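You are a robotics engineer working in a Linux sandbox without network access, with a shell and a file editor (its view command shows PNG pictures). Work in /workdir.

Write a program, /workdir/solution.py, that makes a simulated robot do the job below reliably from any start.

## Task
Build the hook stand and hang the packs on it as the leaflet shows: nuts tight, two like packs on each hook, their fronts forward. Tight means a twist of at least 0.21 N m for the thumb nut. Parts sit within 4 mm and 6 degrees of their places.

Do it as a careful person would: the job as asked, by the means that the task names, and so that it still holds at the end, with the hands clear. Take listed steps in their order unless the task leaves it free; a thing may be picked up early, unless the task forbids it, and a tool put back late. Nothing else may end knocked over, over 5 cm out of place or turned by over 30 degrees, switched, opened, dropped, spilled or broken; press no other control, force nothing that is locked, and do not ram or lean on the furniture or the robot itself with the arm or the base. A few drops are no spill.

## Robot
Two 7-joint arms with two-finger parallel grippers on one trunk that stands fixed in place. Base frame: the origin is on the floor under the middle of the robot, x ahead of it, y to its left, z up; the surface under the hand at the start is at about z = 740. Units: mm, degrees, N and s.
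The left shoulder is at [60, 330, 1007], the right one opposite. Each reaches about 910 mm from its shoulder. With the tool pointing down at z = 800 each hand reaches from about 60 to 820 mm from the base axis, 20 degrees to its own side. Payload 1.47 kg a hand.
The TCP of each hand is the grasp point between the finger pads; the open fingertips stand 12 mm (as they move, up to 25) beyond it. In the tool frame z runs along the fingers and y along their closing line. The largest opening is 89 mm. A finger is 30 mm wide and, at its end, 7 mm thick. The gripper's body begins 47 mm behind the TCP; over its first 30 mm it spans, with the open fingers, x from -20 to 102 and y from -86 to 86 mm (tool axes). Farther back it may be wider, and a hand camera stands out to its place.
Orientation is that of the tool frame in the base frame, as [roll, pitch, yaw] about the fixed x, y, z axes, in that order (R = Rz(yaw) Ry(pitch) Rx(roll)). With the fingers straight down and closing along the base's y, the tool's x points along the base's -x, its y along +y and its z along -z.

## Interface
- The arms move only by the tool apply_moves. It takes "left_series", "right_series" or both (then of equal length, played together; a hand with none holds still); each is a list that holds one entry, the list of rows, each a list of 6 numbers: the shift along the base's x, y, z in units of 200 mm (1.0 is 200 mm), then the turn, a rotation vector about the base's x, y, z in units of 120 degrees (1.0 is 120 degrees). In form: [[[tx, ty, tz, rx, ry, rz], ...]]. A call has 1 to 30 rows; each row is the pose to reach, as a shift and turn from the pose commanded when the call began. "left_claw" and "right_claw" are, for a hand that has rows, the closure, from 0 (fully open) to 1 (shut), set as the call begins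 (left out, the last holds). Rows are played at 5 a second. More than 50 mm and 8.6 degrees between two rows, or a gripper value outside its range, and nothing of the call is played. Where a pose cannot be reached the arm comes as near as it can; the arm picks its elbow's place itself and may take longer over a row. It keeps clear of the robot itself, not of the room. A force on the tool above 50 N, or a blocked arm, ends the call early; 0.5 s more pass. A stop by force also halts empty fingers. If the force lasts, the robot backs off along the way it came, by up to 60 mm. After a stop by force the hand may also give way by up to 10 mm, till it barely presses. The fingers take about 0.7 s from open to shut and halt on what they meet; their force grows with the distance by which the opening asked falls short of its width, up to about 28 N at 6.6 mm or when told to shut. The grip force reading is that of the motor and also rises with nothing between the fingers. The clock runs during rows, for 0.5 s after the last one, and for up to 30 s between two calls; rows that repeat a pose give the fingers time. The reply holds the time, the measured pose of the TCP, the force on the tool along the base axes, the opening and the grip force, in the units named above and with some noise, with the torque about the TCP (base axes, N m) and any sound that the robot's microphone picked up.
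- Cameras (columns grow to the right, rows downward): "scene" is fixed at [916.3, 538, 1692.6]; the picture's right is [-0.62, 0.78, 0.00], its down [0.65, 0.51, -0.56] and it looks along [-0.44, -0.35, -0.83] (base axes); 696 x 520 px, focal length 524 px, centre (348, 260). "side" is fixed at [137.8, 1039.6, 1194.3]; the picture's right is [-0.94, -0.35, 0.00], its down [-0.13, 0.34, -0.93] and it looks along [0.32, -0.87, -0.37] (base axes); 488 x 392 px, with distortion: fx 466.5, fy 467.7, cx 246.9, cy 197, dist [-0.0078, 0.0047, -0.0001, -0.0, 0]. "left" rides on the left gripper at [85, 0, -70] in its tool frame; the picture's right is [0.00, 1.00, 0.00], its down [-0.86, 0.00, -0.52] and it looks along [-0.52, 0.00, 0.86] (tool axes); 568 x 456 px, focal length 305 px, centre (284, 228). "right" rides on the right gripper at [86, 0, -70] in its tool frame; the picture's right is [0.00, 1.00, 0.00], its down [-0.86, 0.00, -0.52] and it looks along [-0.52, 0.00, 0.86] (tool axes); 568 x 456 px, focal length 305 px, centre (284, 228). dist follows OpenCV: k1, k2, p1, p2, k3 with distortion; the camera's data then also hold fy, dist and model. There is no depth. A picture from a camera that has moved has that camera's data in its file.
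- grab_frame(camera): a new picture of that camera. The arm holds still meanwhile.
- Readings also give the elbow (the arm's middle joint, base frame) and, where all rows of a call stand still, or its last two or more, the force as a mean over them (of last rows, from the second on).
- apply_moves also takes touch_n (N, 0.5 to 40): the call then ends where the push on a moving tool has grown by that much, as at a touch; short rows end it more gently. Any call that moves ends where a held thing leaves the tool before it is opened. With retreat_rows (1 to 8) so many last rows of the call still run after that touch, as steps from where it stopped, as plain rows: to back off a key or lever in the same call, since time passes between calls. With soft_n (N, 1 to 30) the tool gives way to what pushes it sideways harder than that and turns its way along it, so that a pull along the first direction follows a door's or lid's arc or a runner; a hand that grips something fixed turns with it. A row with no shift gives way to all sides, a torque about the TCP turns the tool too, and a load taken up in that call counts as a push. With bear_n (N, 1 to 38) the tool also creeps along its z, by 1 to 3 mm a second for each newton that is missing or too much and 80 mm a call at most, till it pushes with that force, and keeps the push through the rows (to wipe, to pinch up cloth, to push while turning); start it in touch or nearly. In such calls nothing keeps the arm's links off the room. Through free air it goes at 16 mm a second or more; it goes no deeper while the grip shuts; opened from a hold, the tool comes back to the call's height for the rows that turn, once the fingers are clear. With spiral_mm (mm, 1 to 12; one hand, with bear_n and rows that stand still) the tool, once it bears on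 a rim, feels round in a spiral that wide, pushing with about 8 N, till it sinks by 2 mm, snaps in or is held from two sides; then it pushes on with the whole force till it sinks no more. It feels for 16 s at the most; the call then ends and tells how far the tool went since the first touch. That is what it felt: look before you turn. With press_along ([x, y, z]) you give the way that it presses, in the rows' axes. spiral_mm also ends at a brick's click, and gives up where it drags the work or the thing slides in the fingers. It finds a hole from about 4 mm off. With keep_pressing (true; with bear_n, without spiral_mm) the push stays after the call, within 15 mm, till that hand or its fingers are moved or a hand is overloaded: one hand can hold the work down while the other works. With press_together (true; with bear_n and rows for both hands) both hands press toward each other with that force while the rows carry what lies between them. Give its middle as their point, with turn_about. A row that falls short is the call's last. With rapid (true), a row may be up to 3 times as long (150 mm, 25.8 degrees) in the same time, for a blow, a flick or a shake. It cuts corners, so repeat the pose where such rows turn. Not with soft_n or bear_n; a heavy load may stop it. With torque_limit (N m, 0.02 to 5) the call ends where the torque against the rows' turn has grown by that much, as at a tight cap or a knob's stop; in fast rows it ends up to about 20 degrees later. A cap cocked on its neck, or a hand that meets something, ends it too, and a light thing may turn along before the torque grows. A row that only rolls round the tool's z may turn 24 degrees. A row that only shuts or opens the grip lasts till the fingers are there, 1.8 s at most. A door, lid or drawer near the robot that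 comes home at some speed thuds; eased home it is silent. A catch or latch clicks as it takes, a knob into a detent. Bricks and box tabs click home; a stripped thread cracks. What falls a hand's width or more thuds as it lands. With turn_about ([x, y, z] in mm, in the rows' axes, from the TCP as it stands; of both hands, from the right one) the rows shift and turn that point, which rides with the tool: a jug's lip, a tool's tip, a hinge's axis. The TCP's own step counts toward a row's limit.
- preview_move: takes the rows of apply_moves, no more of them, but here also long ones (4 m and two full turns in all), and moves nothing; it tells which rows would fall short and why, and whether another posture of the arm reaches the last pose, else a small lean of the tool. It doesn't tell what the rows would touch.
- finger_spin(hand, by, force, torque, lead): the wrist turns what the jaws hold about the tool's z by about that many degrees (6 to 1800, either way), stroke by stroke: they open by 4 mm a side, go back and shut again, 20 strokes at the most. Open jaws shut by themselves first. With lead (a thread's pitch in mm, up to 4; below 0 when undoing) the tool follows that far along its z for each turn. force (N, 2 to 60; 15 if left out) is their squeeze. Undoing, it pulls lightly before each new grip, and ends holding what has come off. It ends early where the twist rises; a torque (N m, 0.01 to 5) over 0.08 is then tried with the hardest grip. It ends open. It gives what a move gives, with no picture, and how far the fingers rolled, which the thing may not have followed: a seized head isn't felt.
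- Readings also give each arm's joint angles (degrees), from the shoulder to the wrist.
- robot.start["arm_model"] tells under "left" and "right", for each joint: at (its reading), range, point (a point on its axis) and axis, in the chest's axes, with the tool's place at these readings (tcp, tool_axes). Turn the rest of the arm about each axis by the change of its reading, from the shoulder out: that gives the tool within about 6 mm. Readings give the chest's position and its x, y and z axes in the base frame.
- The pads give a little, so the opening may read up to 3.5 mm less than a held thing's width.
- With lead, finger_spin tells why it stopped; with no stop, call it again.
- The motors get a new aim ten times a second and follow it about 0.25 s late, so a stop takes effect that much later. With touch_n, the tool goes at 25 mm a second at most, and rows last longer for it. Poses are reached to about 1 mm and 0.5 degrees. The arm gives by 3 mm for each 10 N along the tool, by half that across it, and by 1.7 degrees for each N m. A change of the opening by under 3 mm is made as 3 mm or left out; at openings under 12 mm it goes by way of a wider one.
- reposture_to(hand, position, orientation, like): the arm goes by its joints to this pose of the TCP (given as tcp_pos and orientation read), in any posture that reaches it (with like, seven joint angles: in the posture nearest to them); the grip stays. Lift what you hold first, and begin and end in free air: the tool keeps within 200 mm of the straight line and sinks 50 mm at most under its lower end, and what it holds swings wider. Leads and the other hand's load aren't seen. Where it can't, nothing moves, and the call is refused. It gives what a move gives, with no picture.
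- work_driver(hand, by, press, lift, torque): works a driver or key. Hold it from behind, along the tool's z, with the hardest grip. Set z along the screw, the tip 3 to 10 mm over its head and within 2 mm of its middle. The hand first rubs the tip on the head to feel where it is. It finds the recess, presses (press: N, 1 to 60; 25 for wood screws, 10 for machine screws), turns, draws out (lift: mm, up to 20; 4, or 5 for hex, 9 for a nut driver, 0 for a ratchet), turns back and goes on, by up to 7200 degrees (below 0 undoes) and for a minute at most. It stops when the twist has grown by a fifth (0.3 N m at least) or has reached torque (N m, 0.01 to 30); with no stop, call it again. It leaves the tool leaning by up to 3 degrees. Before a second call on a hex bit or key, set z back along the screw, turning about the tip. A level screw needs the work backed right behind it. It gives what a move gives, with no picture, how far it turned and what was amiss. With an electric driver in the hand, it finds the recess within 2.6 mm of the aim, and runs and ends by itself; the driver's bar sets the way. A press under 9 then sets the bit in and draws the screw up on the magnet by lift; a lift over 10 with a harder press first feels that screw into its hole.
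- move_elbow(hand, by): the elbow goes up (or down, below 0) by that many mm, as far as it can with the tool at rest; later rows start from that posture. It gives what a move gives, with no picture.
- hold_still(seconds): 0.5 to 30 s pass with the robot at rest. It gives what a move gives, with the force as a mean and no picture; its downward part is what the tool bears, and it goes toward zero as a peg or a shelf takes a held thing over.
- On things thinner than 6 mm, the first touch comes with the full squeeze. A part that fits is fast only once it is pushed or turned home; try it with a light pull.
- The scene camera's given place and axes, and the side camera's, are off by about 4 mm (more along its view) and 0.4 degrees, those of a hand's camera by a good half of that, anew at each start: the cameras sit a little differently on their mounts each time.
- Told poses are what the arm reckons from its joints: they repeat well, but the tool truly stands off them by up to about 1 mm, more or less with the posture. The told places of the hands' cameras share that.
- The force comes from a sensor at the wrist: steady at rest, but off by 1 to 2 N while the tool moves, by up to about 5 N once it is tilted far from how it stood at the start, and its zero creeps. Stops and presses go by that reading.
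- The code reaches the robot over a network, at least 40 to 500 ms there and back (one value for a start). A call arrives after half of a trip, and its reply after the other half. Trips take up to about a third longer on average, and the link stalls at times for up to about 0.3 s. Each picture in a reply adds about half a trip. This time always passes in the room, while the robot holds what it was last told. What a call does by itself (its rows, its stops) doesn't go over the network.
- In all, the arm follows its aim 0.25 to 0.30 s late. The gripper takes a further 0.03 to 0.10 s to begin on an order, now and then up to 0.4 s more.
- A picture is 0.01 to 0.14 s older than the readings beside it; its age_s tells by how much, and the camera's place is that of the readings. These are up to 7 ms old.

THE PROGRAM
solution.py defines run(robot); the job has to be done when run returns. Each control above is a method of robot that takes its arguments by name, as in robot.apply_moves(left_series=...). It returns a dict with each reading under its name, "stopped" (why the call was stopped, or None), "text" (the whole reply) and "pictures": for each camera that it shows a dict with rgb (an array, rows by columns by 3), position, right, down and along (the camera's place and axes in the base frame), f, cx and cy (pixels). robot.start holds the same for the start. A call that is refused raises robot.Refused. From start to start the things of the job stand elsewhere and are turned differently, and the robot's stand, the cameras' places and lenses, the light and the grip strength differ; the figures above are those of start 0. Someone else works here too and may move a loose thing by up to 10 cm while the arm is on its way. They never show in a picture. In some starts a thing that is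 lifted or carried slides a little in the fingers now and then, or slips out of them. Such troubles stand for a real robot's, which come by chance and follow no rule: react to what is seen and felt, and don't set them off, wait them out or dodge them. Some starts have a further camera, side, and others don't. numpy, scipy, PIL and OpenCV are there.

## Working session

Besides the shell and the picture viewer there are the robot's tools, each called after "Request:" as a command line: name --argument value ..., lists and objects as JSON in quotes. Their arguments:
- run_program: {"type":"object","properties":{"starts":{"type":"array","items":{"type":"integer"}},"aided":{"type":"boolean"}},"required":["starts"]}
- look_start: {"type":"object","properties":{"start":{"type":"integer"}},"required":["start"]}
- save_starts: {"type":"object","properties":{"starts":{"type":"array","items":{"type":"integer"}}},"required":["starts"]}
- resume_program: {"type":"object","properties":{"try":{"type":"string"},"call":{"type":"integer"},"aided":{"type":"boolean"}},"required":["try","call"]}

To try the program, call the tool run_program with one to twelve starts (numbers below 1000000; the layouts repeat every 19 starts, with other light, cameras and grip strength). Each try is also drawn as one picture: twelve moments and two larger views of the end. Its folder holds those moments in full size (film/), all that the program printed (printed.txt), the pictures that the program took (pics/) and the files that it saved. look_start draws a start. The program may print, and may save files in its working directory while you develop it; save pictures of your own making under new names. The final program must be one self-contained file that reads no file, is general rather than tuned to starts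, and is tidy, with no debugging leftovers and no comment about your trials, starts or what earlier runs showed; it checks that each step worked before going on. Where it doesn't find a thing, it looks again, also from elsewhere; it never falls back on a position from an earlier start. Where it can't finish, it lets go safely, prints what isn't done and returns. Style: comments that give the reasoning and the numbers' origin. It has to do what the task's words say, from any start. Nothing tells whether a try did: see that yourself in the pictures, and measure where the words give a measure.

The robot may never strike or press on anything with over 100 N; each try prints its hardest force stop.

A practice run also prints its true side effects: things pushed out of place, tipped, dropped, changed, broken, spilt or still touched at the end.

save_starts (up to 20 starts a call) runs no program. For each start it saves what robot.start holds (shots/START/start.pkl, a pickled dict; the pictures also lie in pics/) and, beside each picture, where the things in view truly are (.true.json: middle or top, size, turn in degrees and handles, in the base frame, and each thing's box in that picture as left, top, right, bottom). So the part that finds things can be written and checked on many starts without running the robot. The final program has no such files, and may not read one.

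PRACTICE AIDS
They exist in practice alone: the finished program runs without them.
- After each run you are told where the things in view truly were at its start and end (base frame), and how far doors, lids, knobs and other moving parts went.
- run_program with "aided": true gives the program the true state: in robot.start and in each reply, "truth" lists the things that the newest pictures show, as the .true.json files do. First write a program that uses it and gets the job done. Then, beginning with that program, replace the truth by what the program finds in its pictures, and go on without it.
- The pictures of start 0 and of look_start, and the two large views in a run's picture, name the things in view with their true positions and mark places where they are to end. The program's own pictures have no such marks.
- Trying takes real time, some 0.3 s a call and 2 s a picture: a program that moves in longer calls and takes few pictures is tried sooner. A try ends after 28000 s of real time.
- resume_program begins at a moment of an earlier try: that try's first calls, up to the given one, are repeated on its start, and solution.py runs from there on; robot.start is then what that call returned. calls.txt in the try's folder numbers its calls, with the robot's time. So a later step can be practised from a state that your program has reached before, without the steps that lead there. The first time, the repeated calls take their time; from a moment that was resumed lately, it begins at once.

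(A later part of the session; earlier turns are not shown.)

Request:
run_program --starts '[0,1,2,3,4,6,12,14,16,17,18]' --aided true

```text
start 0: the program ran to its end; ended at 100 s after 64 calls; force stops 0; side effects: none; picture: runs/009_start0/film.png
truly, at the start (base frame, mm): hook stand base middle [447.0, 38.0, 759.0], turned -94.0 degrees; square post middle [555.0, 450.0, 827.0], turned -90.0 degrees; square post middle [555.0, 380.0, 827.0], turned -90.0 degrees; crossbar middle [303.0, 8.0, 752.0], turned 83.0 degrees; saddle hook middle [393.0, 506.0, 756.0], turned 62.0 degrees; hair tie pack middle [525.0, -310.0, 789.0], turned -88.0 degrees; hair tie pack middle [579.0, -237.0, 789.0], turned -169.0 degrees; saddle hook middle [275.0, 373.0, 787.0], turned 128.0 degrees; hair clip pack middle [408.0, -336.0, 789.0], turned -56.0 degrees; hair clip pack middle [305.0, -235.0, 789.0], turned -17.0 degrees; saddle hook middle [615.0, 546.0, 756.0], turned -179.0 degrees; shower cap pack middle [380.0, -403.0, 789.0], turned 156.0 degrees; shower cap pack middle [618.0, 102.0, 789.0], turned -51.0 degrees; saddle hook middle [341.0, 254.0, 756.0], turned 88.0 degrees; hair net pack middle [657.0, -403.0, 789.0], turned 173.0 degrees; hair net pack middle [448.0, -199.0, 789.0], turned -28.0 degrees
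truly, at the end (base frame, mm): hook stand base middle [447.0, 38.0, 759.0], turned -94.0 degrees; square post middle [555.0, 450.0, 827.0], turned -90.0 degrees; square post middle [555.0, 380.0, 827.0], turned -90.0 degrees; crossbar middle [303.0, 8.0, 752.0], turned 83.0 degrees; saddle hook middle [393.0, 506.0, 756.0], turned 62.0 degrees; hair tie pack middle [525.0, -310.0, 789.0], turned -88.0 degrees; hair tie pack middle [579.0, -237.0, 789.0], turned -169.0 degrees; saddle hook middle [275.0, 373.0, 787.0], turned 128.0 degrees; hair clip pack middle [408.0, -336.0, 789.0], turned -56.0 degrees; hair clip pack middle [305.0, -235.0, 789.0], turned -17.0 degrees; saddle hook middle [615.0, 546.0, 756.0], turned -179.0 degrees; shower cap pack middle [380.0, -403.0, 789.0], turned 156.0 degrees; shower cap pack middle [618.0, 102.0, 789.0], turned -51.0 degrees; saddle hook middle [341.0, 254.0, 756.0], turned 88.0 degrees; hair net pack middle [657.0, -403.0, 789.0], turned 173.0 degrees; hair net pack middle [448.0, -199.0, 789.0], turned -28.0 degrees
rep True
rep True
rep True
102.13804960250854

start 1: the program ran to its end; ended at 97 s after 58 calls; force stops 0; side effects: none; picture: runs/009_start1/film.png
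truly, at the start (base frame, mm): hook stand base middle [566.0, -35.0, 759.0], turned -92.0 degrees; square post middle [605.0, 350.0, 827.0], turned -90.0 degrees; square post middle [605.0, 280.0, 827.0], turned -90.0 degrees; crossbar middle [330.0, -95.0, 752.0], turned -94.0 degrees; saddle hook middle [671.0, 157.0, 756.0], turned 171.0 degrees; hair tie pack middle [570.0, -260.0, 789.0], turned 33.0 degrees; hair tie pack middle [387.0, -356.0, 789.0], turned 85.0 degrees; saddle hook middle [548.0, 444.0, 756.0], turned -178.0 degrees; hair clip pack middle [688.0, -146.0, 789.0], turned -99.0 degrees; hair clip pack middle [483.0, -244.0, 789.0], turned -42.0 degrees; saddle hook middle [730.0, 328.0, 756.0], turned 101.0 degrees; shower cap pack middle [627.0, -356.0, 789.0], turned -102.0 degrees; shower cap pack middle [431.0, -156.0, 789.0], turned 2.0 degrees; saddle hook middle [409.0, 260.0, 764.0], turned -145.0 degrees; hair net pack middle [676.0, -248.0, 789.0], turned 171.0 degrees; hair net pack middle [379.0, -494.0, 789.0], turned 29.0 degrees
truly, at the end (base frame, mm): hook stand base middle [566.0, -35.0, 759.0], turned -92.0 degrees; square post middle [605.0, 350.0, 827.0], turned -90.0 degrees; square post middle [605.0, 280.0, 827.0], turned -90.0 degrees; crossbar middle [330.0, -95.0, 752.0], turned -94.0 degrees; saddle hook middle [671.0, 157.0, 756.0], turned 171.0 degrees; hair tie pack middle [570.0, -260.0, 789.0], turned 33.0 degrees; hair tie pack middle [387.0, -356.0, 789.0], turned 85.0 degrees; saddle hook middle [548.0, 444.0, 756.0], turned -178.0 degrees; hair clip pack middle [688.0, -146.0, 789.0], turned -99.0 degrees; hair clip pack middle [483.0, -244.0, 789.0], turned -42.0 degrees; saddle hook middle [730.0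, 328.0, 756.0], turned 101.0 degrees; shower cap pack middle [627.0, -356.0, 789.0], turned -102.0 degrees; shower cap pack middle [431.0, -156.0, 789.0], turned 2.0 degrees; saddle hook middle [409.0, 260.0, 764.0], turned -145.0 degrees; hair net pack middle [676.0, -248.0, 789.0], turned 171.0 degrees; hair net pack middle [379.0, -494.0, 789.0], turned 29.0 degrees
rep True
rep True
rep True
97.33874487876892

start 2: the program ran to its end; ended at 86 s after 58 calls; force stops 0; side effects: none; picture: runs/009_start2/film.png
truly, at the start (base frame, mm): hook stand base middle [529.0, -79.0, 759.0], turned -87.0 degrees; square post middle [605.0, 300.0, 827.0], turned -90.0 degrees; square post middle [605.0, 230.0, 827.0], turned -90.0 degrees; crossbar middle [390.0, -137.0, 752.0], turned -88.0 degrees; saddle hook middle [484.0, 178.0, 764.0], turned -130.0 degrees; hair tie pack middle [586.0, -350.0, 789.0], turned -68.0 degrees; hair tie pack middle [442.0, -426.0, 789.0], turned 3.0 degrees; saddle hook middle [331.0, -13.0, 756.0], turned 176.0 degrees; hair clip pack middle [442.0, -542.0, 789.0], turned 25.0 degrees; hair clip pack middle [652.0, -282.0, 789.0], turned 104.0 degrees; saddle hook middle [701.0, 213.0, 756.0], turned 82.0 degrees; shower cap pack middle [596.0, -442.0, 789.0], turned -58.0 degrees; shower cap pack middle [688.0, -457.0, 789.0], turned -10.0 degrees; saddle hook middle [585.0, 413.0, 756.0], turned -140.0 degrees; hair net pack middle [474.0, -360.0, 789.0], turned -167.0 degrees; hair net pack middle [529.0, -433.0, 789.0], turned -94.0 degrees
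truly, at the end (base frame, mm): hook stand base middle [529.0, -79.0, 759.0], turned -87.0 degrees; square post middle [605.0, 300.0, 827.0], turned -90.0 degrees; square post middle [605.0, 230.0, 827.0], turned -90.0 degrees; crossbar middle [390.0, -137.0, 752.0], turned -88.0 degrees; saddle hook middle [484.0, 178.0, 764.0], turned -130.0 degrees; hair tie pack middle [586.0, -350.0, 789.0], turned -68.0 degrees; hair tie pack middle [442.0, -426.0, 789.0], turned 3.0 degrees; saddle hook middle [331.0, -13.0, 756.0], turned 176.0 degrees; hair clip pack middle [442.0, -542.0, 789.0], turned 25.0 degrees; hair clip pack middle [652.0, -282.0, 789.0], turned 104.0 degrees; saddle hook middle [701.0, 213.0, 756.0], turned 82.0 degrees; shower cap pack middle [596.0, -442.0, 789.0], turned -58.0 degrees; shower cap pack middle [688.0, -457.0, 789.0], turned -10.0 degrees; saddle hook middle [585.0, 413.0, 756.0], turned -140.0 degrees; hair net pack middle [474.0, -360.0, 789.0], turned -167.0 degrees; hair net pack middle [529.0, -433.0, 789.0], turned -94.0 degrees
rep True
rep True
rep True
92.36579394340515

start 3: the program ran to its end; ended at 101 s after 58 calls; force stops 0; side effects: none; picture: runs/009_start3/film.png
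truly, at the start (base frame, mm): hook stand base middle [430.0, -61.0, 759.0], turned -93.0 degrees; square post middle [555.0, 350.0, 827.0], turned -90.0 degrees; square post middle [555.0, 280.0, 827.0], turned -90.0 degrees; crossbar middle [318.0, -61.0, 752.0], turned -91.0 degrees; saddle hook middle [276.0, 31.0, 756.0], turned -6.0 degrees; hair tie pack middle [556.0, -397.0, 789.0], turned 131.0 degrees; hair tie pack middle [491.0, -334.0, 789.0], turned 126.0 degrees; saddle hook middle [325.0, 183.0, 764.0], turned 23.0 degrees; hair clip pack middle [605.0, -473.0, 789.0], turned -172.0 degrees; hair clip pack middle [564.0, -63.0, 789.0], turned -107.0 degrees; saddle hook middle [604.0, 13.0, 756.0], turned 86.0 degrees; shower cap pack middle [453.0, -437.0, 789.0], turned 80.0 degrees; shower cap pack middle [262.0, -175.0, 789.0], turned -50.0 degrees; saddle hook middle [523.0, 413.0, 756.0], turned -90.0 degrees; hair net pack middle [388.0, -312.0, 789.0], turned 141.0 degrees; hair net pack middle [599.0, -128.0, 789.0], turned 21.0 degrees
truly, at the end (base frame, mm): hook stand base middle [430.0, -61.0, 759.0], turned -93.0 degrees; square post middle [555.0, 350.0, 827.0], turned -90.0 degrees; square post middle [555.0, 280.0, 827.0], turned -90.0 degrees; crossbar middle [318.0, -61.0, 752.0], turned -91.0 degrees; saddle hook middle [276.0, 31.0, 756.0], turned -6.0 degrees; hair tie pack middle [556.0, -397.0, 789.0], turned 131.0 degrees; hair tie pack middle [491.0, -334.0, 789.0], turned 126.0 degrees; saddle hook middle [325.0, 183.0, 764.0], turned 23.0 degrees; hair clip pack middle [605.0, -473.0, 789.0], turned -172.0 degrees; hair clip pack middle [564.0, -63.0, 789.0], turned -107.0 degrees; saddle hook middle [604.0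, 13.0, 756.0], turned 86.0 degrees; shower cap pack middle [453.0, -437.0, 789.0], turned 80.0 degrees; shower cap pack middle [262.0, -175.0, 789.0], turned -50.0 degrees; saddle hook middle [523.0, 413.0, 756.0], turned -90.0 degrees; hair net pack middle [388.0, -312.0, 789.0], turned 141.0 degrees; hair net pack middle [599.0, -128.0, 789.0], turned 21.0 degrees
rep True
rep True
rep True
98.8589391708374

start 4: the program ran to its end; ended at 89 s after 58 calls; force stops 0; side effects: none; picture: runs/009_start4/film.png
truly, at the start (base frame, mm): hook stand base middle [615.0, -40.0, 759.0], turned -90.0 degrees; square post middle [705.0, 350.0, 827.0], turned -90.0 degrees; square post middle [705.0, 280.0, 827.0], turned -90.0 degrees; crossbar middle [517.0, -2.0, 752.0], turned -91.0 degrees; saddle hook middle [647.0, 425.0, 756.0], turned 136.0 degrees; hair tie pack middle [653.0, -353.0, 789.0], turned 166.0 degrees; hair tie pack middle [741.0, -462.0, 789.0], turned 164.0 degrees; saddle hook middle [409.0, 289.0, 756.0], turned -147.0 degrees; hair clip pack middle [534.0, -324.0, 789.0], turned 123.0 degrees; hair clip pack middle [438.0, -172.0, 789.0], turned -120.0 degrees; saddle hook middle [733.0, 99.0, 756.0], turned -8.0 degrees; shower cap pack middle [461.0, -527.0, 789.0], turned 18.0 degrees; shower cap pack middle [709.0, -277.0, 789.0], turned 165.0 degrees; saddle hook middle [754.0, -32.0, 756.0], turned 81.0 degrees; hair net pack middle [646.0, -422.0, 789.0], turned -62.0 degrees; hair net pack middle [624.0, -252.0, 789.0], turned 137.0 degrees
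truly, at the end (base frame, mm): hook stand base middle [615.0, -40.0, 759.0], turned -90.0 degrees; square post middle [705.0, 350.0, 827.0], turned -90.0 degrees; square post middle [705.0, 280.0, 827.0], turned -90.0 degrees; crossbar middle [517.0, -2.0, 752.0], turned -91.0 degrees; saddle hook middle [647.0, 425.0, 756.0], turned 136.0 degrees; hair tie pack middle [653.0, -353.0, 789.0], turned 166.0 degrees; hair tie pack middle [741.0, -462.0, 789.0], turned 164.0 degrees; saddle hook middle [409.0, 289.0, 756.0], turned -147.0 degrees; hair clip pack middle [534.0, -324.0, 789.0], turned 123.0 degrees; hair clip pack middle [438.0, -172.0, 789.0], turned -120.0 degrees; saddle hook middle [733.0, 99.0, 756.0], turned -8.0 degrees; shower cap pack middle [461.0, -527.0, 789.0], turned 18.0 degrees; shower cap pack middle [709.0, -277.0, 789.0], turned 165.0 degrees; saddle hook middle [754.0, -32.0, 756.0], turned 81.0 degrees; hair net pack middle [646.0, -422.0, 789.0], turned -62.0 degrees; hair net pack middle [624.0, -252.0, 789.0], turned 137.0 degrees
rep True
rep True
rep True
92.36980152130127

start 6: the program ran to its end; ended at 115 s after 64 calls; force stops 0; side effects: none; picture: runs/009_start6/film.png
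truly, at the start (base frame, mm): hook stand base middle [468.0, -75.0, 759.0], turned -93.0 degrees; square post middle [555.0, 300.0, 827.0], turned -90.0 degrees; square post middle [555.0, 230.0, 827.0], turned -90.0 degrees; crossbar middle [365.0, -44.0, 752.0], turned -91.0 degrees; saddle hook middle [632.0, 128.0, 756.0], turned -40.0 degrees; hair tie pack middle [337.0, -276.0, 789.0], turned 142.0 degrees; hair tie pack middle [484.0, -473.0, 789.0], turned 165.0 degrees; saddle hook middle [300.0, 332.0, 764.0], turned -163.0 degrees; hair clip pack middle [380.0, -430.0, 789.0], turned -7.0 degrees; hair clip pack middle [632.0, -277.0, 789.0], turned 1.0 degrees; saddle hook middle [384.0, 200.0, 772.0], turned -90.0 degrees; shower cap pack middle [592.0, -449.0, 789.0], turned 16.0 degrees; shower cap pack middle [518.0, -283.0, 789.0], turned -136.0 degrees; saddle hook middle [269.0, 182.0, 756.0], turned -10.0 degrees; hair net pack middle [591.0, -366.0, 789.0], turned -49.0 degrees; hair net pack middle [337.0, -512.0, 789.0], turned 142.0 degrees
truly, at the end (base frame, mm): hook stand base middle [468.0, -75.0, 759.0], turned -93.0 degrees; square post middle [555.0, 300.0, 827.0], turned -90.0 degrees; square post middle [555.0, 230.0, 827.0], turned -90.0 degrees; crossbar middle [365.0, -44.0, 752.0], turned -91.0 degrees; saddle hook middle [632.0, 128.0, 756.0], turned -40.0 degrees; hair tie pack middle [337.0, -276.0, 789.0], turned 142.0 degrees; hair tie pack middle [484.0, -473.0, 789.0], turned 165.0 degrees; saddle hook middle [300.0, 332.0, 764.0], turned -163.0 degrees; hair clip pack middle [380.0, -430.0, 789.0], turned -7.0 degrees; hair clip pack middle [632.0, -277.0, 789.0], turned 1.0 degrees; saddle hook middle [384.0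, 200.0, 772.0], turned -90.0 degrees; shower cap pack middle [592.0, -449.0, 789.0], turned 16.0 degrees; shower cap pack middle [518.0, -283.0, 789.0], turned -136.0 degrees; saddle hook middle [269.0, 182.0, 756.0], turned -10.0 degrees; hair net pack middle [591.0, -366.0, 789.0], turned -49.0 degrees; hair net pack middle [337.0, -512.0, 789.0], turned 142.0 degrees
rep True
rep True
rep True
112.22981691360474

start 12: the program ran to its end; ended at 84 s after 56 calls; force stops 0; side effects: none; picture: runs/009_start12/film.png
truly, at the start (base frame, mm): hook stand base middle [696.0, -66.0, 759.0], turned 110.0 degrees; square post middle [705.0, 300.0, 827.0], turned -90.0 degrees; square post middle [705.0, 230.0, 827.0], turned -90.0 degrees; crossbar middle [419.0, 35.0, 752.0], turned -95.0 degrees; saddle hook middle [780.0, 264.0, 756.0], turned 18.0 degrees; hair tie pack middle [482.0, -273.0, 789.0], turned -148.0 degrees; hair tie pack middle [609.0, -472.0, 789.0], turned -28.0 degrees; saddle hook middle [605.0, 228.0, 764.0], turned -147.0 degrees; hair clip pack middle [452.0, -374.0, 789.0], turned -107.0 degrees; hair clip pack middle [663.0, -287.0, 789.0], turned -177.0 degrees; saddle hook middle [492.0, 274.0, 764.0], turned -178.0 degrees; shower cap pack middle [715.0, -606.0, 789.0], turned 104.0 degrees; shower cap pack middle [489.0, -222.0, 789.0], turned 0.0 degrees; saddle hook middle [514.0, -119.0, 756.0], turned -140.0 degrees; hair net pack middle [766.0, -431.0, 789.0], turned -87.0 degrees; hair net pack middle [447.0, -612.0, 789.0], turned 57.0 degrees
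truly, at the end (base frame, mm): hook stand base middle [696.0, -66.0, 759.0], turned 110.0 degrees; square post middle [705.0, 300.0, 827.0], turned -90.0 degrees; square post middle [705.0, 230.0, 827.0], turned -90.0 degrees; crossbar middle [419.0, 35.0, 752.0], turned -95.0 degrees; saddle hook middle [780.0, 264.0, 756.0], turned 18.0 degrees; hair tie pack middle [482.0, -273.0, 789.0], turned -148.0 degrees; hair tie pack middle [609.0, -472.0, 789.0], turned -28.0 degrees; saddle hook middle [605.0, 228.0, 764.0], turned -147.0 degrees; hair clip pack middle [452.0, -374.0, 789.0], turned -107.0 degrees; hair clip pack middle [663.0, -287.0, 789.0], turned -177.0 degrees; saddle hook middle [492.0, 274.0, 764.0], turned -178.0 degrees; shower cap pack middle [715.0, -606.0, 789.0], turned 104.0 degrees; shower cap pack middle [489.0, -222.0, 789.0], turned 0.0 degrees; saddle hook middle [514.0, -119.0, 756.0], turned -140.0 degrees; hair net pack middle [766.0, -431.0, 789.0], turned -87.0 degrees; hair net pack middle [447.0, -612.0, 789.0], turned 57.0 degrees
rep True
rep True
rep True
no ik [714.46507077 -15.26763502 911.11711105]
88.97376251220703

start 14: the program ran to its end; ended at 104 s after 64 calls; force stops 0; side effects: none; picture: runs/009_start14/film.png
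truly, at the start (base frame, mm): hook stand base middle [441.0, -22.0, 759.0], turned -90.0 degrees; square post middle [555.0, 350.0, 827.0], turned -90.0 degrees; square post middle [555.0, 280.0, 827.0], turned -90.0 degrees; crossbar middle [304.0, -202.0, 752.0], turned -75.0 degrees; saddle hook middle [263.0, 194.0, 750.0], turned -130.0 degrees; hair tie pack middle [337.0, -532.0, 789.0], turned -51.0 degrees; hair tie pack middle [675.0, -411.0, 789.0], turned -106.0 degrees; saddle hook middle [466.0, 324.0, 764.0], turned -142.0 degrees; hair clip pack middle [429.0, -328.0, 789.0], turned 5.0 degrees; hair clip pack middle [502.0, -225.0, 789.0], turned -150.0 degrees; saddle hook middle [383.0, 431.0, 756.0], turned -133.0 degrees; shower cap pack middle [645.0, -314.0, 789.0], turned 115.0 degrees; shower cap pack middle [504.0, -357.0, 789.0], turned 31.0 degrees; saddle hook middle [604.0, 400.0, 756.0], turned -97.0 degrees; hair net pack middle [467.0, -565.0, 789.0], turned -65.0 degrees; hair net pack middle [295.0, -454.0, 789.0], turned -171.0 degrees
truly, at the end (base frame, mm): hook stand base middle [441.0, -22.0, 759.0], turned -90.0 degrees; square post middle [555.0, 350.0, 827.0], turned -90.0 degrees; square post middle [555.0, 280.0, 827.0], turned -90.0 degrees; crossbar middle [304.0, -202.0, 752.0], turned -75.0 degrees; saddle hook middle [263.0, 194.0, 750.0], turned -130.0 degrees; hair tie pack middle [337.0, -532.0, 789.0], turned -51.0 degrees; hair tie pack middle [675.0, -411.0, 789.0], turned -106.0 degrees; saddle hook middle [466.0, 324.0, 764.0], turned -142.0 degrees; hair clip pack middle [429.0, -328.0, 789.0], turned 5.0 degrees; hair clip pack middle [502.0, -225.0, 789.0], turned -150.0 degrees; saddle hook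 middle [383.0, 431.0, 756.0], turned -133.0 degrees; shower cap pack middle [645.0, -314.0, 789.0], turned 115.0 degrees; shower cap pack middle [504.0, -357.0, 789.0], turned 31.0 degrees; saddle hook middle [604.0, 400.0, 756.0], turned -97.0 degrees; hair net pack middle [467.0, -565.0, 789.0], turned -65.0 degrees; hair net pack middle [295.0, -454.0, 789.0], turned -171.0 degrees
rep True
rep True
rep True
103.67214059829712

start 16: the program ran to its end; ended at 87 s after 58 calls; force stops 0; side effects: none; picture: runs/009_start16/film.png
truly, at the start (base frame, mm): hook stand base middle [561.0, -20.0, 759.0], turned -87.0 degrees; square post middle [605.0, 400.0, 827.0], turned -90.0 degrees; square post middle [605.0, 330.0, 827.0], turned -90.0 degrees; crossbar middle [384.0, -34.0, 752.0], turned 76.0 degrees; saddle hook middle [521.0, 234.0, 764.0], turned -62.0 degrees; hair tie pack middle [369.0, -336.0, 789.0], turned 101.0 degrees; hair tie pack middle [626.0, -248.0, 789.0], turned 15.0 degrees; saddle hook middle [634.0, 467.0, 756.0], turned 55.0 degrees; hair clip pack middle [530.0, -340.0, 789.0], turned -43.0 degrees; hair clip pack middle [506.0, -254.0, 789.0], turned -176.0 degrees; saddle hook middle [481.0, 311.0, 764.0], turned 87.0 degrees; shower cap pack middle [607.0, -313.0, 789.0], turned 42.0 degrees; shower cap pack middle [510.0, -494.0, 789.0], turned -20.0 degrees; saddle hook middle [521.0, 434.0, 764.0], turned -156.0 degrees; hair net pack middle [643.0, -385.0, 789.0], turned 126.0 degrees; hair net pack middle [423.0, -426.0, 789.0], turned 114.0 degrees
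truly, at the end (base frame, mm): hook stand base middle [561.0, -20.0, 759.0], turned -87.0 degrees; square post middle [605.0, 400.0, 827.0], turned -90.0 degrees; square post middle [605.0, 330.0, 827.0], turned -90.0 degrees; crossbar middle [384.0, -34.0, 752.0], turned 76.0 degrees; saddle hook middle [521.0, 234.0, 764.0], turned -62.0 degrees; hair tie pack middle [369.0, -336.0, 789.0], turned 101.0 degrees; hair tie pack middle [626.0, -248.0, 789.0], turned 15.0 degrees; saddle hook middle [634.0, 467.0, 756.0], turned 55.0 degrees; hair clip pack middle [530.0, -340.0, 789.0], turned -43.0 degrees; hair clip pack middle [506.0, -254.0, 789.0], turned -176.0 degrees; saddle hook middle [481.0, 311.0, 764.0], turned 87.0 degrees; shower cap pack middle [607.0, -313.0, 789.0], turned 42.0 degrees; shower cap pack middle [510.0, -494.0, 789.0], turned -20.0 degrees; saddle hook middle [521.0, 434.0, 764.0], turned -156.0 degrees; hair net pack middle [643.0, -385.0, 789.0], turned 126.0 degrees; hair net pack middle [423.0, -426.0, 789.0], turned 114.0 degrees
rep True
rep True
rep True
90.50072479248047

start 17: the program ran to its end; ended at 81 s after 58 calls; force stops 0; side effects: none; picture: runs/009_start17/film.png
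truly, at the start (base frame, mm): hook stand base middle [507.0, -70.0, 759.0], turned 1.0 degrees; square post middle [555.0, 400.0, 827.0], turned -90.0 degrees; square post middle [555.0, 330.0, 827.0], turned -90.0 degrees; crossbar middle [296.0, 47.0, 752.0], turned 102.0 degrees; saddle hook middle [608.0, 504.0, 756.0], turned 143.0 degrees; hair tie pack middle [493.0, -194.0, 789.0], turned -127.0 degrees; hair tie pack middle [458.0, -321.0, 789.0], turned -29.0 degrees; saddle hook middle [433.0, 432.0, 764.0], turned 90.0 degrees; hair clip pack middle [330.0, -222.0, 789.0], turned 95.0 degrees; hair clip pack middle [578.0, -181.0, 789.0], turned -9.0 degrees; saddle hook middle [412.0, 182.0, 756.0], turned -118.0 degrees; shower cap pack middle [264.0, -211.0, 789.0], turned -164.0 degrees; shower cap pack middle [542.0, -453.0, 789.0], turned -65.0 degrees; saddle hook middle [323.0, 310.0, 764.0], turned 12.0 degrees; hair net pack middle [673.0, -368.0, 789.0], turned 72.0 degrees; hair net pack middle [298.0, -304.0, 789.0], turned 69.0 degrees
truly, at the end (base frame, mm): hook stand base middle [507.0, -70.0, 759.0], turned 1.0 degrees; square post middle [555.0, 400.0, 827.0], turned -90.0 degrees; square post middle [555.0, 330.0, 827.0], turned -90.0 degrees; crossbar middle [296.0, 47.0, 752.0], turned 102.0 degrees; saddle hook middle [608.0, 504.0, 756.0], turned 143.0 degrees; hair tie pack middle [493.0, -194.0, 789.0], turned -127.0 degrees; hair tie pack middle [458.0, -321.0, 789.0], turned -29.0 degrees; saddle hook middle [433.0, 432.0, 764.0], turned 90.0 degrees; hair clip pack middle [330.0, -222.0, 789.0], turned 95.0 degrees; hair clip pack middle [578.0, -181.0, 789.0], turned -9.0 degrees; saddle hook middle [412.0, 182.0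, 756.0], turned -118.0 degrees; shower cap pack middle [264.0, -211.0, 789.0], turned -164.0 degrees; shower cap pack middle [542.0, -453.0, 789.0], turned -65.0 degrees; saddle hook middle [323.0, 310.0, 764.0], turned 12.0 degrees; hair net pack middle [673.0, -368.0, 789.0], turned 72.0 degrees; hair net pack middle [298.0, -304.0, 789.0], turned 69.0 degrees
rep True
rep True
rep True
91.4373619556427

start 18: the program ran to its end; ended at 92 s after 58 calls; force stops 0; side effects: none; picture: runs/009_start18/film.png
truly, at the start (base frame, mm): hook stand base middle [553.0, -72.0, 759.0], turned 131.0 degrees; square post middle [605.0, 300.0, 827.0], turned -90.0 degrees; square post middle [605.0, 230.0, 827.0], turned -90.0 degrees; crossbar middle [365.0, -90.0, 752.0], turned -90.0 degrees; saddle hook middle [450.0, 274.0, 764.0], turned 102.0 degrees; hair tie pack middle [576.0, -384.0, 789.0], turned -136.0 degrees; hair tie pack middle [591.0, -457.0, 789.0], turned 115.0 degrees; saddle hook middle [305.0, 35.0, 756.0], turned -154.0 degrees; hair clip pack middle [380.0, -309.0, 789.0], turned -1.0 degrees; hair clip pack middle [571.0, -310.0, 789.0], turned 134.0 degrees; saddle hook middle [616.0, 170.0, 764.0], turned 63.0 degrees; shower cap pack middle [357.0, -500.0, 789.0], turned -4.0 degrees; shower cap pack middle [426.0, -578.0, 789.0], turned -81.0 degrees; saddle hook middle [569.0, 384.0, 756.0], turned 59.0 degrees; hair net pack middle [465.0, -389.0, 789.0], turned -98.0 degrees; hair net pack middle [687.0, -429.0, 789.0], turned 72.0 degrees
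truly, at the end (base frame, mm): hook stand base middle [553.0, -72.0, 759.0], turned 131.0 degrees; square post middle [605.0, 300.0, 827.0], turned -90.0 degrees; square post middle [605.0, 230.0, 827.0], turned -90.0 degrees; crossbar middle [365.0, -90.0, 752.0], turned -90.0 degrees; saddle hook middle [450.0, 274.0, 764.0], turned 102.0 degrees; hair tie pack middle [576.0, -384.0, 789.0], turned -136.0 degrees; hair tie pack middle [591.0, -457.0, 789.0], turned 115.0 degrees; saddle hook middle [305.0, 35.0, 756.0], turned -154.0 degrees; hair clip pack middle [380.0, -309.0, 789.0], turned -1.0 degrees; hair clip pack middle [571.0, -310.0, 789.0], turned 134.0 degrees; saddle hook middle [616.0, 170.0, 764.0], turned 63.0 degrees; shower cap pack middle [357.0, -500.0, 789.0], turned -4.0 degrees; shower cap pack middle [426.0, -578.0, 789.0], turned -81.0 degrees; saddle hook middle [569.0, 384.0, 756.0], turned 59.0 degrees; hair net pack middle [465.0, -389.0, 789.0], turned -98.0 degrees; hair net pack middle [687.0, -429.0, 789.0], turned 72.0 degrees
rep True
rep True
rep True
94.618901014328
```

```bash
cd /workdir; ls runs | tr '\n' ' '
```

```text
002_start1 003_start0 004_start0 005_start0 006_start0 007_start0 008_start13 008_start8 008_start9 009_start0 009_start1 009_start12 009_start14 009_start16 009_start17 009_start18 009_start2 009_start3 009_start4 009_start6 
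```

```bash
cd /workdir && ls -R src dev | head -60 && cat src/a_geom.py src/b_parts.py
```

```text
dev:
build.sh
cal0.pkl
cal0b.pkl
exp1.pkl
exp2.pkl
explib.py
fitlib.py
lib.py
m1.py
m2.py
m3.py
sheet.py
vw.py
x1.py
x2.py
xcommon.py

src:
a_geom.py
b_parts.py
c_fit.py
e_arm.py
import itertools

import cv2
import numpy as np
from scipy import ndimage
from scipy.spatial.transform import Rotation

EX, EY, EZ = np.eye(3)


# ---------------------------------------------------------------- poses (4 x 4 matrices, mm, degrees)

def turn(axis, degrees):
    return Rotation.from_rotvec(np.asarray(axis, float) * degrees, degrees=True).as_matrix()


def pose(p=(0, 0, 0), R=None):
    T = np.eye(4)
    T[:3, 3] = p
    if R is not None:
        T[:3, :3] = R
    return T


def flat_pose(x, y, z, yaw):
    return pose((x, y, z), turn(EZ, yaw))


def inv(T):
    return pose(-T[:3, :3].T @ T[:3, 3], T[:3, :3].T)


def carry(T, P):
    """Points of a frame, given in the frame around it."""
    return np.asarray(P, float) @ T[:3, :3].T + T[:3, 3]


def shifted(T, d):
    return pose(T[:3, 3] + d, T[:3, :3])


def turned(T, R, about):
    return pose(about + R @ (T[:3, 3] - about), R @ T[:3, :3])


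def rotvec(R):
    return Rotation.from_matrix(R).as_rotvec(degrees=True)


def from_rotvec(v):
    return Rotation.from_rotvec(v, degrees=True).as_matrix()


def norm(v):
    return np.linalg.norm(v, axis=-1)


def unit(v):
    v = np.asarray(v, float)
    return v / np.maximum(norm(v)[..., None], 1e-9)


def wrap(a, period=360.0):
    return (a + period / 2) % period - period / 2


def heading(v):
    return np.degrees(np.arctan2(v[1], v[0]))


def angle(a, b):
    return np.degrees(np.arccos(np.clip(unit(a) @ unit(b), -1, 1)))


def yaw_of(T):
    return heading(T[:3, 0])


def tilt_of(T):
    return angle(T[:3, 2], EZ)


def apart(A, B):
    """Distance and angle between two poses."""
    return norm(A[:3, 3] - B[:3, 3]), norm(rotvec(A[:3, :3] @ B[:3, :3].T))


# ---------------------------------------------------------------- shapes

class Solid:
    """A convex prism: a counter-clockwise outline drawn out from z0 to z1, in the frame T."""

    def __init__(self, outline, z0, z1, T=np.eye(4), smooth=False):
        outline = np.asarray(outline, float)
        n = len(outline)
        side = unit(np.roll(outline, -1, 0) - outline)
        normals = np.vstack([np.c_[side[:, 1], -side[:, 0], np.zeros(n)], -EZ, EZ])
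        self.V = carry(T, np.vstack([np.c_[outline, np.full(n, z)] for z in (z0, z1)]))
        self.N = normals @ T[:3, :3].T
        self.D = (self.V @ self.N.T).max(0)
        # An edge is (corner, corner, face, face, only seen as an outline).
        self.edges = []
        for i in range(n):
            j = (i + 1) % n
            self.edges += [(i, j, i, n, False), (n + i, n + j, i, n + 1, False), (j, n + j, i, j, smooth)]

    def distance(self, P):
        """Lower bound of the distance of points from the solid; below 0 inside."""
        return (P @ self.N.T - self.D).max(-1)

    def entry(self, origin, rays, grow=0.0):
        """Where rays enter the solid, in units of their length; inf where they miss."""
        room = self.D + grow - self.N @ origin
        rate = rays @ self.N.T
        rate = np.where(np.abs(rate) < 1e-9, 1e-9, rate)
        t = room / rate
        near = np.where(rate < 0, t, 0.0).max(-1)
        far = np.where(rate > 0, t, np.inf).min(-1)
        return np.where(near < far, near, np.inf)


def rectangle(x0, x1, y0, y1):
    return [(x0, y0), (x1, y0), (x1, y1), (x0, y1)]


def circle(r, n=16):
    a = np.arange(n) * 2 * np.pi / n
    return np.c_[r * np.cos(a), r * np.sin(a)]


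def box(x0, x1, y0, y1, z0, z1):
    return Solid(rectangle(x0, x1, y0, y1), z0, z1)


def rod(a, b, r):
    a, b = np.asarray(a, float), np.asarray(b, float)
    z = unit(b - a)
    x = unit(np.cross(z, np.eye(3)[np.argmin(np.abs(z))]))
    return Solid(circle(r), 0, norm(b - a), pose(a, np.c_[x, np.cross(z, x), z]), smooth=True)


def drawn(outline, T):
    """Edges of an outline that lies in a face (the x-y plane of T): a print or the rim of a hole."""
    P = carry(T, np.c_[np.asarray(outline, float), np.zeros(len(outline))])
    return [(a, b, T[:3, 2], T[:3, 2], False) for a, b in zip(P, np.roll(P, -1, 0))]


class Shape:
    """Solids, with points strung along all edges that a picture may show."""

    def __init__(self, solids, lines=(), step=2.0, plain=()):
        self.solids = list(solids) + list(plain)
        self.V = np.vstack([s.V for s in self.solids])
        self.middle = (self.V.min(0) + self.V.max(0)) / 2
        self.radius = norm(self.V - self.middle).max()
        edges = [(s.V[a], s.V[b], s.N[f], s.N[g], smooth, s) for s in solids for a, b, f, g, smooth in s.edges]
        rows = []
        for a, b, f, g, smooth, own in edges + [line + (None,) for line in lines]:
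            n = max(1, int(round(norm(b - a) / step)))
            P = a + np.outer((np.arange(n) + 0.5) / n, b - a)
            keep = np.ones(n, bool)
            for other in self.solids if own else ():
                # Where two solids are joined there is no edge.
                if other is not own:
                    keep &= (other.distance(P + 0.2 * f) > 0.01) & (other.distance(P + 0.2 * g) > 0.01)
            rows += [np.r_[p, unit(b - a), f, g, smooth] for p in P[keep]]
        rows = np.array(rows).reshape(-1, 13)
        self.P, self.T, self.F, self.G = (rows[:, i:i + 3] for i in (0, 3, 6, 9))
        self.smooth = rows[:, 12] > 0

    def distance(self, P):
        return np.min([s.distance(P) for s in self.solids], 0)

    def entry(self, T, origin, rays, grow=0.0):
        """As Solid.entry, for the shape standing at T."""
        o, rays = carry(inv(T), origin), rays @ T[:3, :3]
        t = np.full(len(rays), np.inf)
        near = norm(np.cross(self.middle - o, unit(rays))) < self.radius + 2 * max(grow, 0)
        if near.any():
            t[near] = np.min([s.entry(o, rays[near], grow) for s in self.solids], 0)
        return t


# ---------------------------------------------------------------- the parts
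# Sizes were measured in hand-camera pictures. In each part's frame z is up from its foot and -y is its front.

TABLE = 740.0
PLATE = 6.8                      # top of the base plate, on which the posts stand
SOCKET_X, SOCKET_Y, SOCKET_TOP = 146.0, 45.0, 39.0
POST_SHOULDER, POST_TOP = 127.5, 159.0
BAR_TOP = 20.0
HOOK_X = (-99.0, -33.0, 33.0, 99.0)            # middles between the bar's pairs of ribs
SADDLE_ROOF, SADDLE_TOP = 19.3, 32.0
WIRE = np.array([(0, -11.5, 6.3), (0, -71.0, 8.3), (0, -80.5, 13.5)])    # root, bend and tip
WIRE_R = 2.5
NUT_TOP = 18.0
PACK_BOX, PACK_HOLE, HOLE_R = 70.0, 85.7, 6.0
# From the leaflet's view from above: the colours from left to right, and the two rows' y from the bar's middle.
COLOURS = ('pink', 'yellow', 'blue', 'purple')
ROWS = (-22.0, -63.0)

FACING_FRONT = np.c_[EX, EZ, -EY]              # a frame whose x-y plane is a front face


def make_base():
    solids = [box(-161.3, 161.3, -69.5, 69.5, 3, PLATE)]
    lines = drawn(rectangle(-110, 110, -65, -35.2), pose((0, 0, PLATE)))
    for x in (-SOCKET_X, SOCKET_X):
        solids.append(box(x - 12.5, x + 12.5, SOCKET_Y - 12.5, SOCKET_Y + 12.5, PLATE, SOCKET_TOP))
        lines += drawn(rectangle(-10.4, 10.4, -10.4, 10.4), pose((x, SOCKET_Y, SOCKET_TOP)))
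    return Shape(solids, lines, 3.0)


def make_bar():
    solids = [box(-154, 154, -7.9, 7.9, 0, BAR_TOP)]
    lines = []
    for x in (-SOCKET_X, SOCKET_X):
        lines += drawn(rectangle(-3.5, 3.5, -3.5, 3.5), pose((x, 0, BAR_TOP)))
    for middle, side in itertools.product(HOOK_X, (-14.5, 14.5)):
        x = middle + side
        rib = [(x - 2.9, BAR_TOP), (x + 2.9, BAR_TOP), (x + 1.1, 24.2), (x - 1.1, 24.2)]
        solids.append(Solid(rib, -7.9, 7.9, pose(R=FACING_FRONT)))
    return Shape(solids, lines, 2.5)


def make_saddle():
    return [box(-9.9, 9.9, -11.4, 11.4, SADDLE_ROOF, 31.7),
            box(-9.9, 9.9, -11.4, -8.6, 0, SADDLE_ROOF), box(-9.9, 9.9, 8.6, 11.4, 0, SADDLE_ROOF)]


def make_pack():
    lines = []
    for side in (0, 180):
        lines += drawn(circle(HOLE_R) + (0, PACK_HOLE), pose(R=turn(EZ, side)) @ pose((0, -1, 0), FACING_FRONT))
    return Shape([box(-25.9, 25.9, -10.9, 10.9, 0, PACK_BOX), box(-18.9, 18.9, -1, 1, PACK_BOX, 98.5)], lines)


BASE, BAR, PACK = make_base(), make_bar(), make_pack()
POST = Shape([box(-8, 8, -8, 8, 0, POST_SHOULDER), rod((0, 0, POST_SHOULDER), (0, 0, POST_TOP), 3)])
SADDLE = Shape(make_saddle(), step=1.5)
# The bright wire mirrors its surroundings and has no steady edges, so it only counts as a body.
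HOOK = Shape(make_saddle(), step=1.5, plain=[rod(a, b, WIRE_R) for a, b in zip(WIRE, WIRE[1:])])
NUT = Shape([rod((0, 0, 5), (0, 0, NUT_TOP), 13.5), rod((0, 0, 0), (0, 0, 5), 9)],
            drawn(circle(3.2, 12), pose((0, 0, NUT_TOP))) + drawn(circle(3.2, 12), pose(R=turn(EX, 180))), 1.5)


# ---------------------------------------------------------------- the hand (tool frame)

OPEN = 89.0
DOWN = np.diag([-1.0, 1.0, -1.0])
# The hand camera's nominal place; the columns are the picture's right, down and along.
MOUNT = pose((85.6, 0, -70), np.c_[EY, unit((-0.856, 0, -0.517)), unit((-0.517, 0, 0.856))])
HANDS = {}


def fingertip(opening):
    """How far the fingertips stand beyond the TCP: they swing on 55 mm links, from 12 mm (open) to 25."""
    return np.sqrt(55.0 ** 2 - (35.5 - (OPEN - opening) / 2) ** 2) - 30.0


def hand_shape(opening):
    """Fingers, links, body, camera and wrist, as measured with the other hand's camera."""
    w = int(round(opening))
    if w not in HANDS:
        tip, y = fingertip(w), w / 2
        knuckle = (np.interp(w, (0, 18, 56, 89), (52, 60, 76, 87)), np.interp(w, (0, 18, 56, 89), (-40, -43, -55, -68)))
        link = [(y + 1, tip - 43), (min(y, 30), -60), (50, -86), (knuckle[0], knuckle[1] - 6), knuckle, (y + 13, tip - 42)]
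        link = cv2.convexHull(np.float32(link))[:, 0]
        solids = []
        for side in (0, 180):
            T = pose(R=turn(EZ, side))
            solids += [Solid(rectangle(-15, 15, y, y + 7), tip - 43, tip, T),
                       Solid(rectangle(-15, 15, y + 7, y + 13), tip - 43, tip - 11, T),
                       Solid(link, -14, 14, T @ pose(R=np.c_[EY, EZ, EX]))]
        solids += [Solid([(-38, -150), (38, -150), (27, -47), (-27, -47)], -53, 53, pose(R=FACING_FRONT)),
                   box(-57, -30, -27, 27, -120, -80), Solid(circle(52, 8), -260, -150),
                   Solid([(35, -130), (103, -88), (103, -54), (72, -54), (35, -115)], -16, 16, pose(R=FACING_FRONT))]
        HANDS[w] = Shape(solids, step=4.0), Shape(solids[:7], step=50.0)
    return HANDS[w]
```

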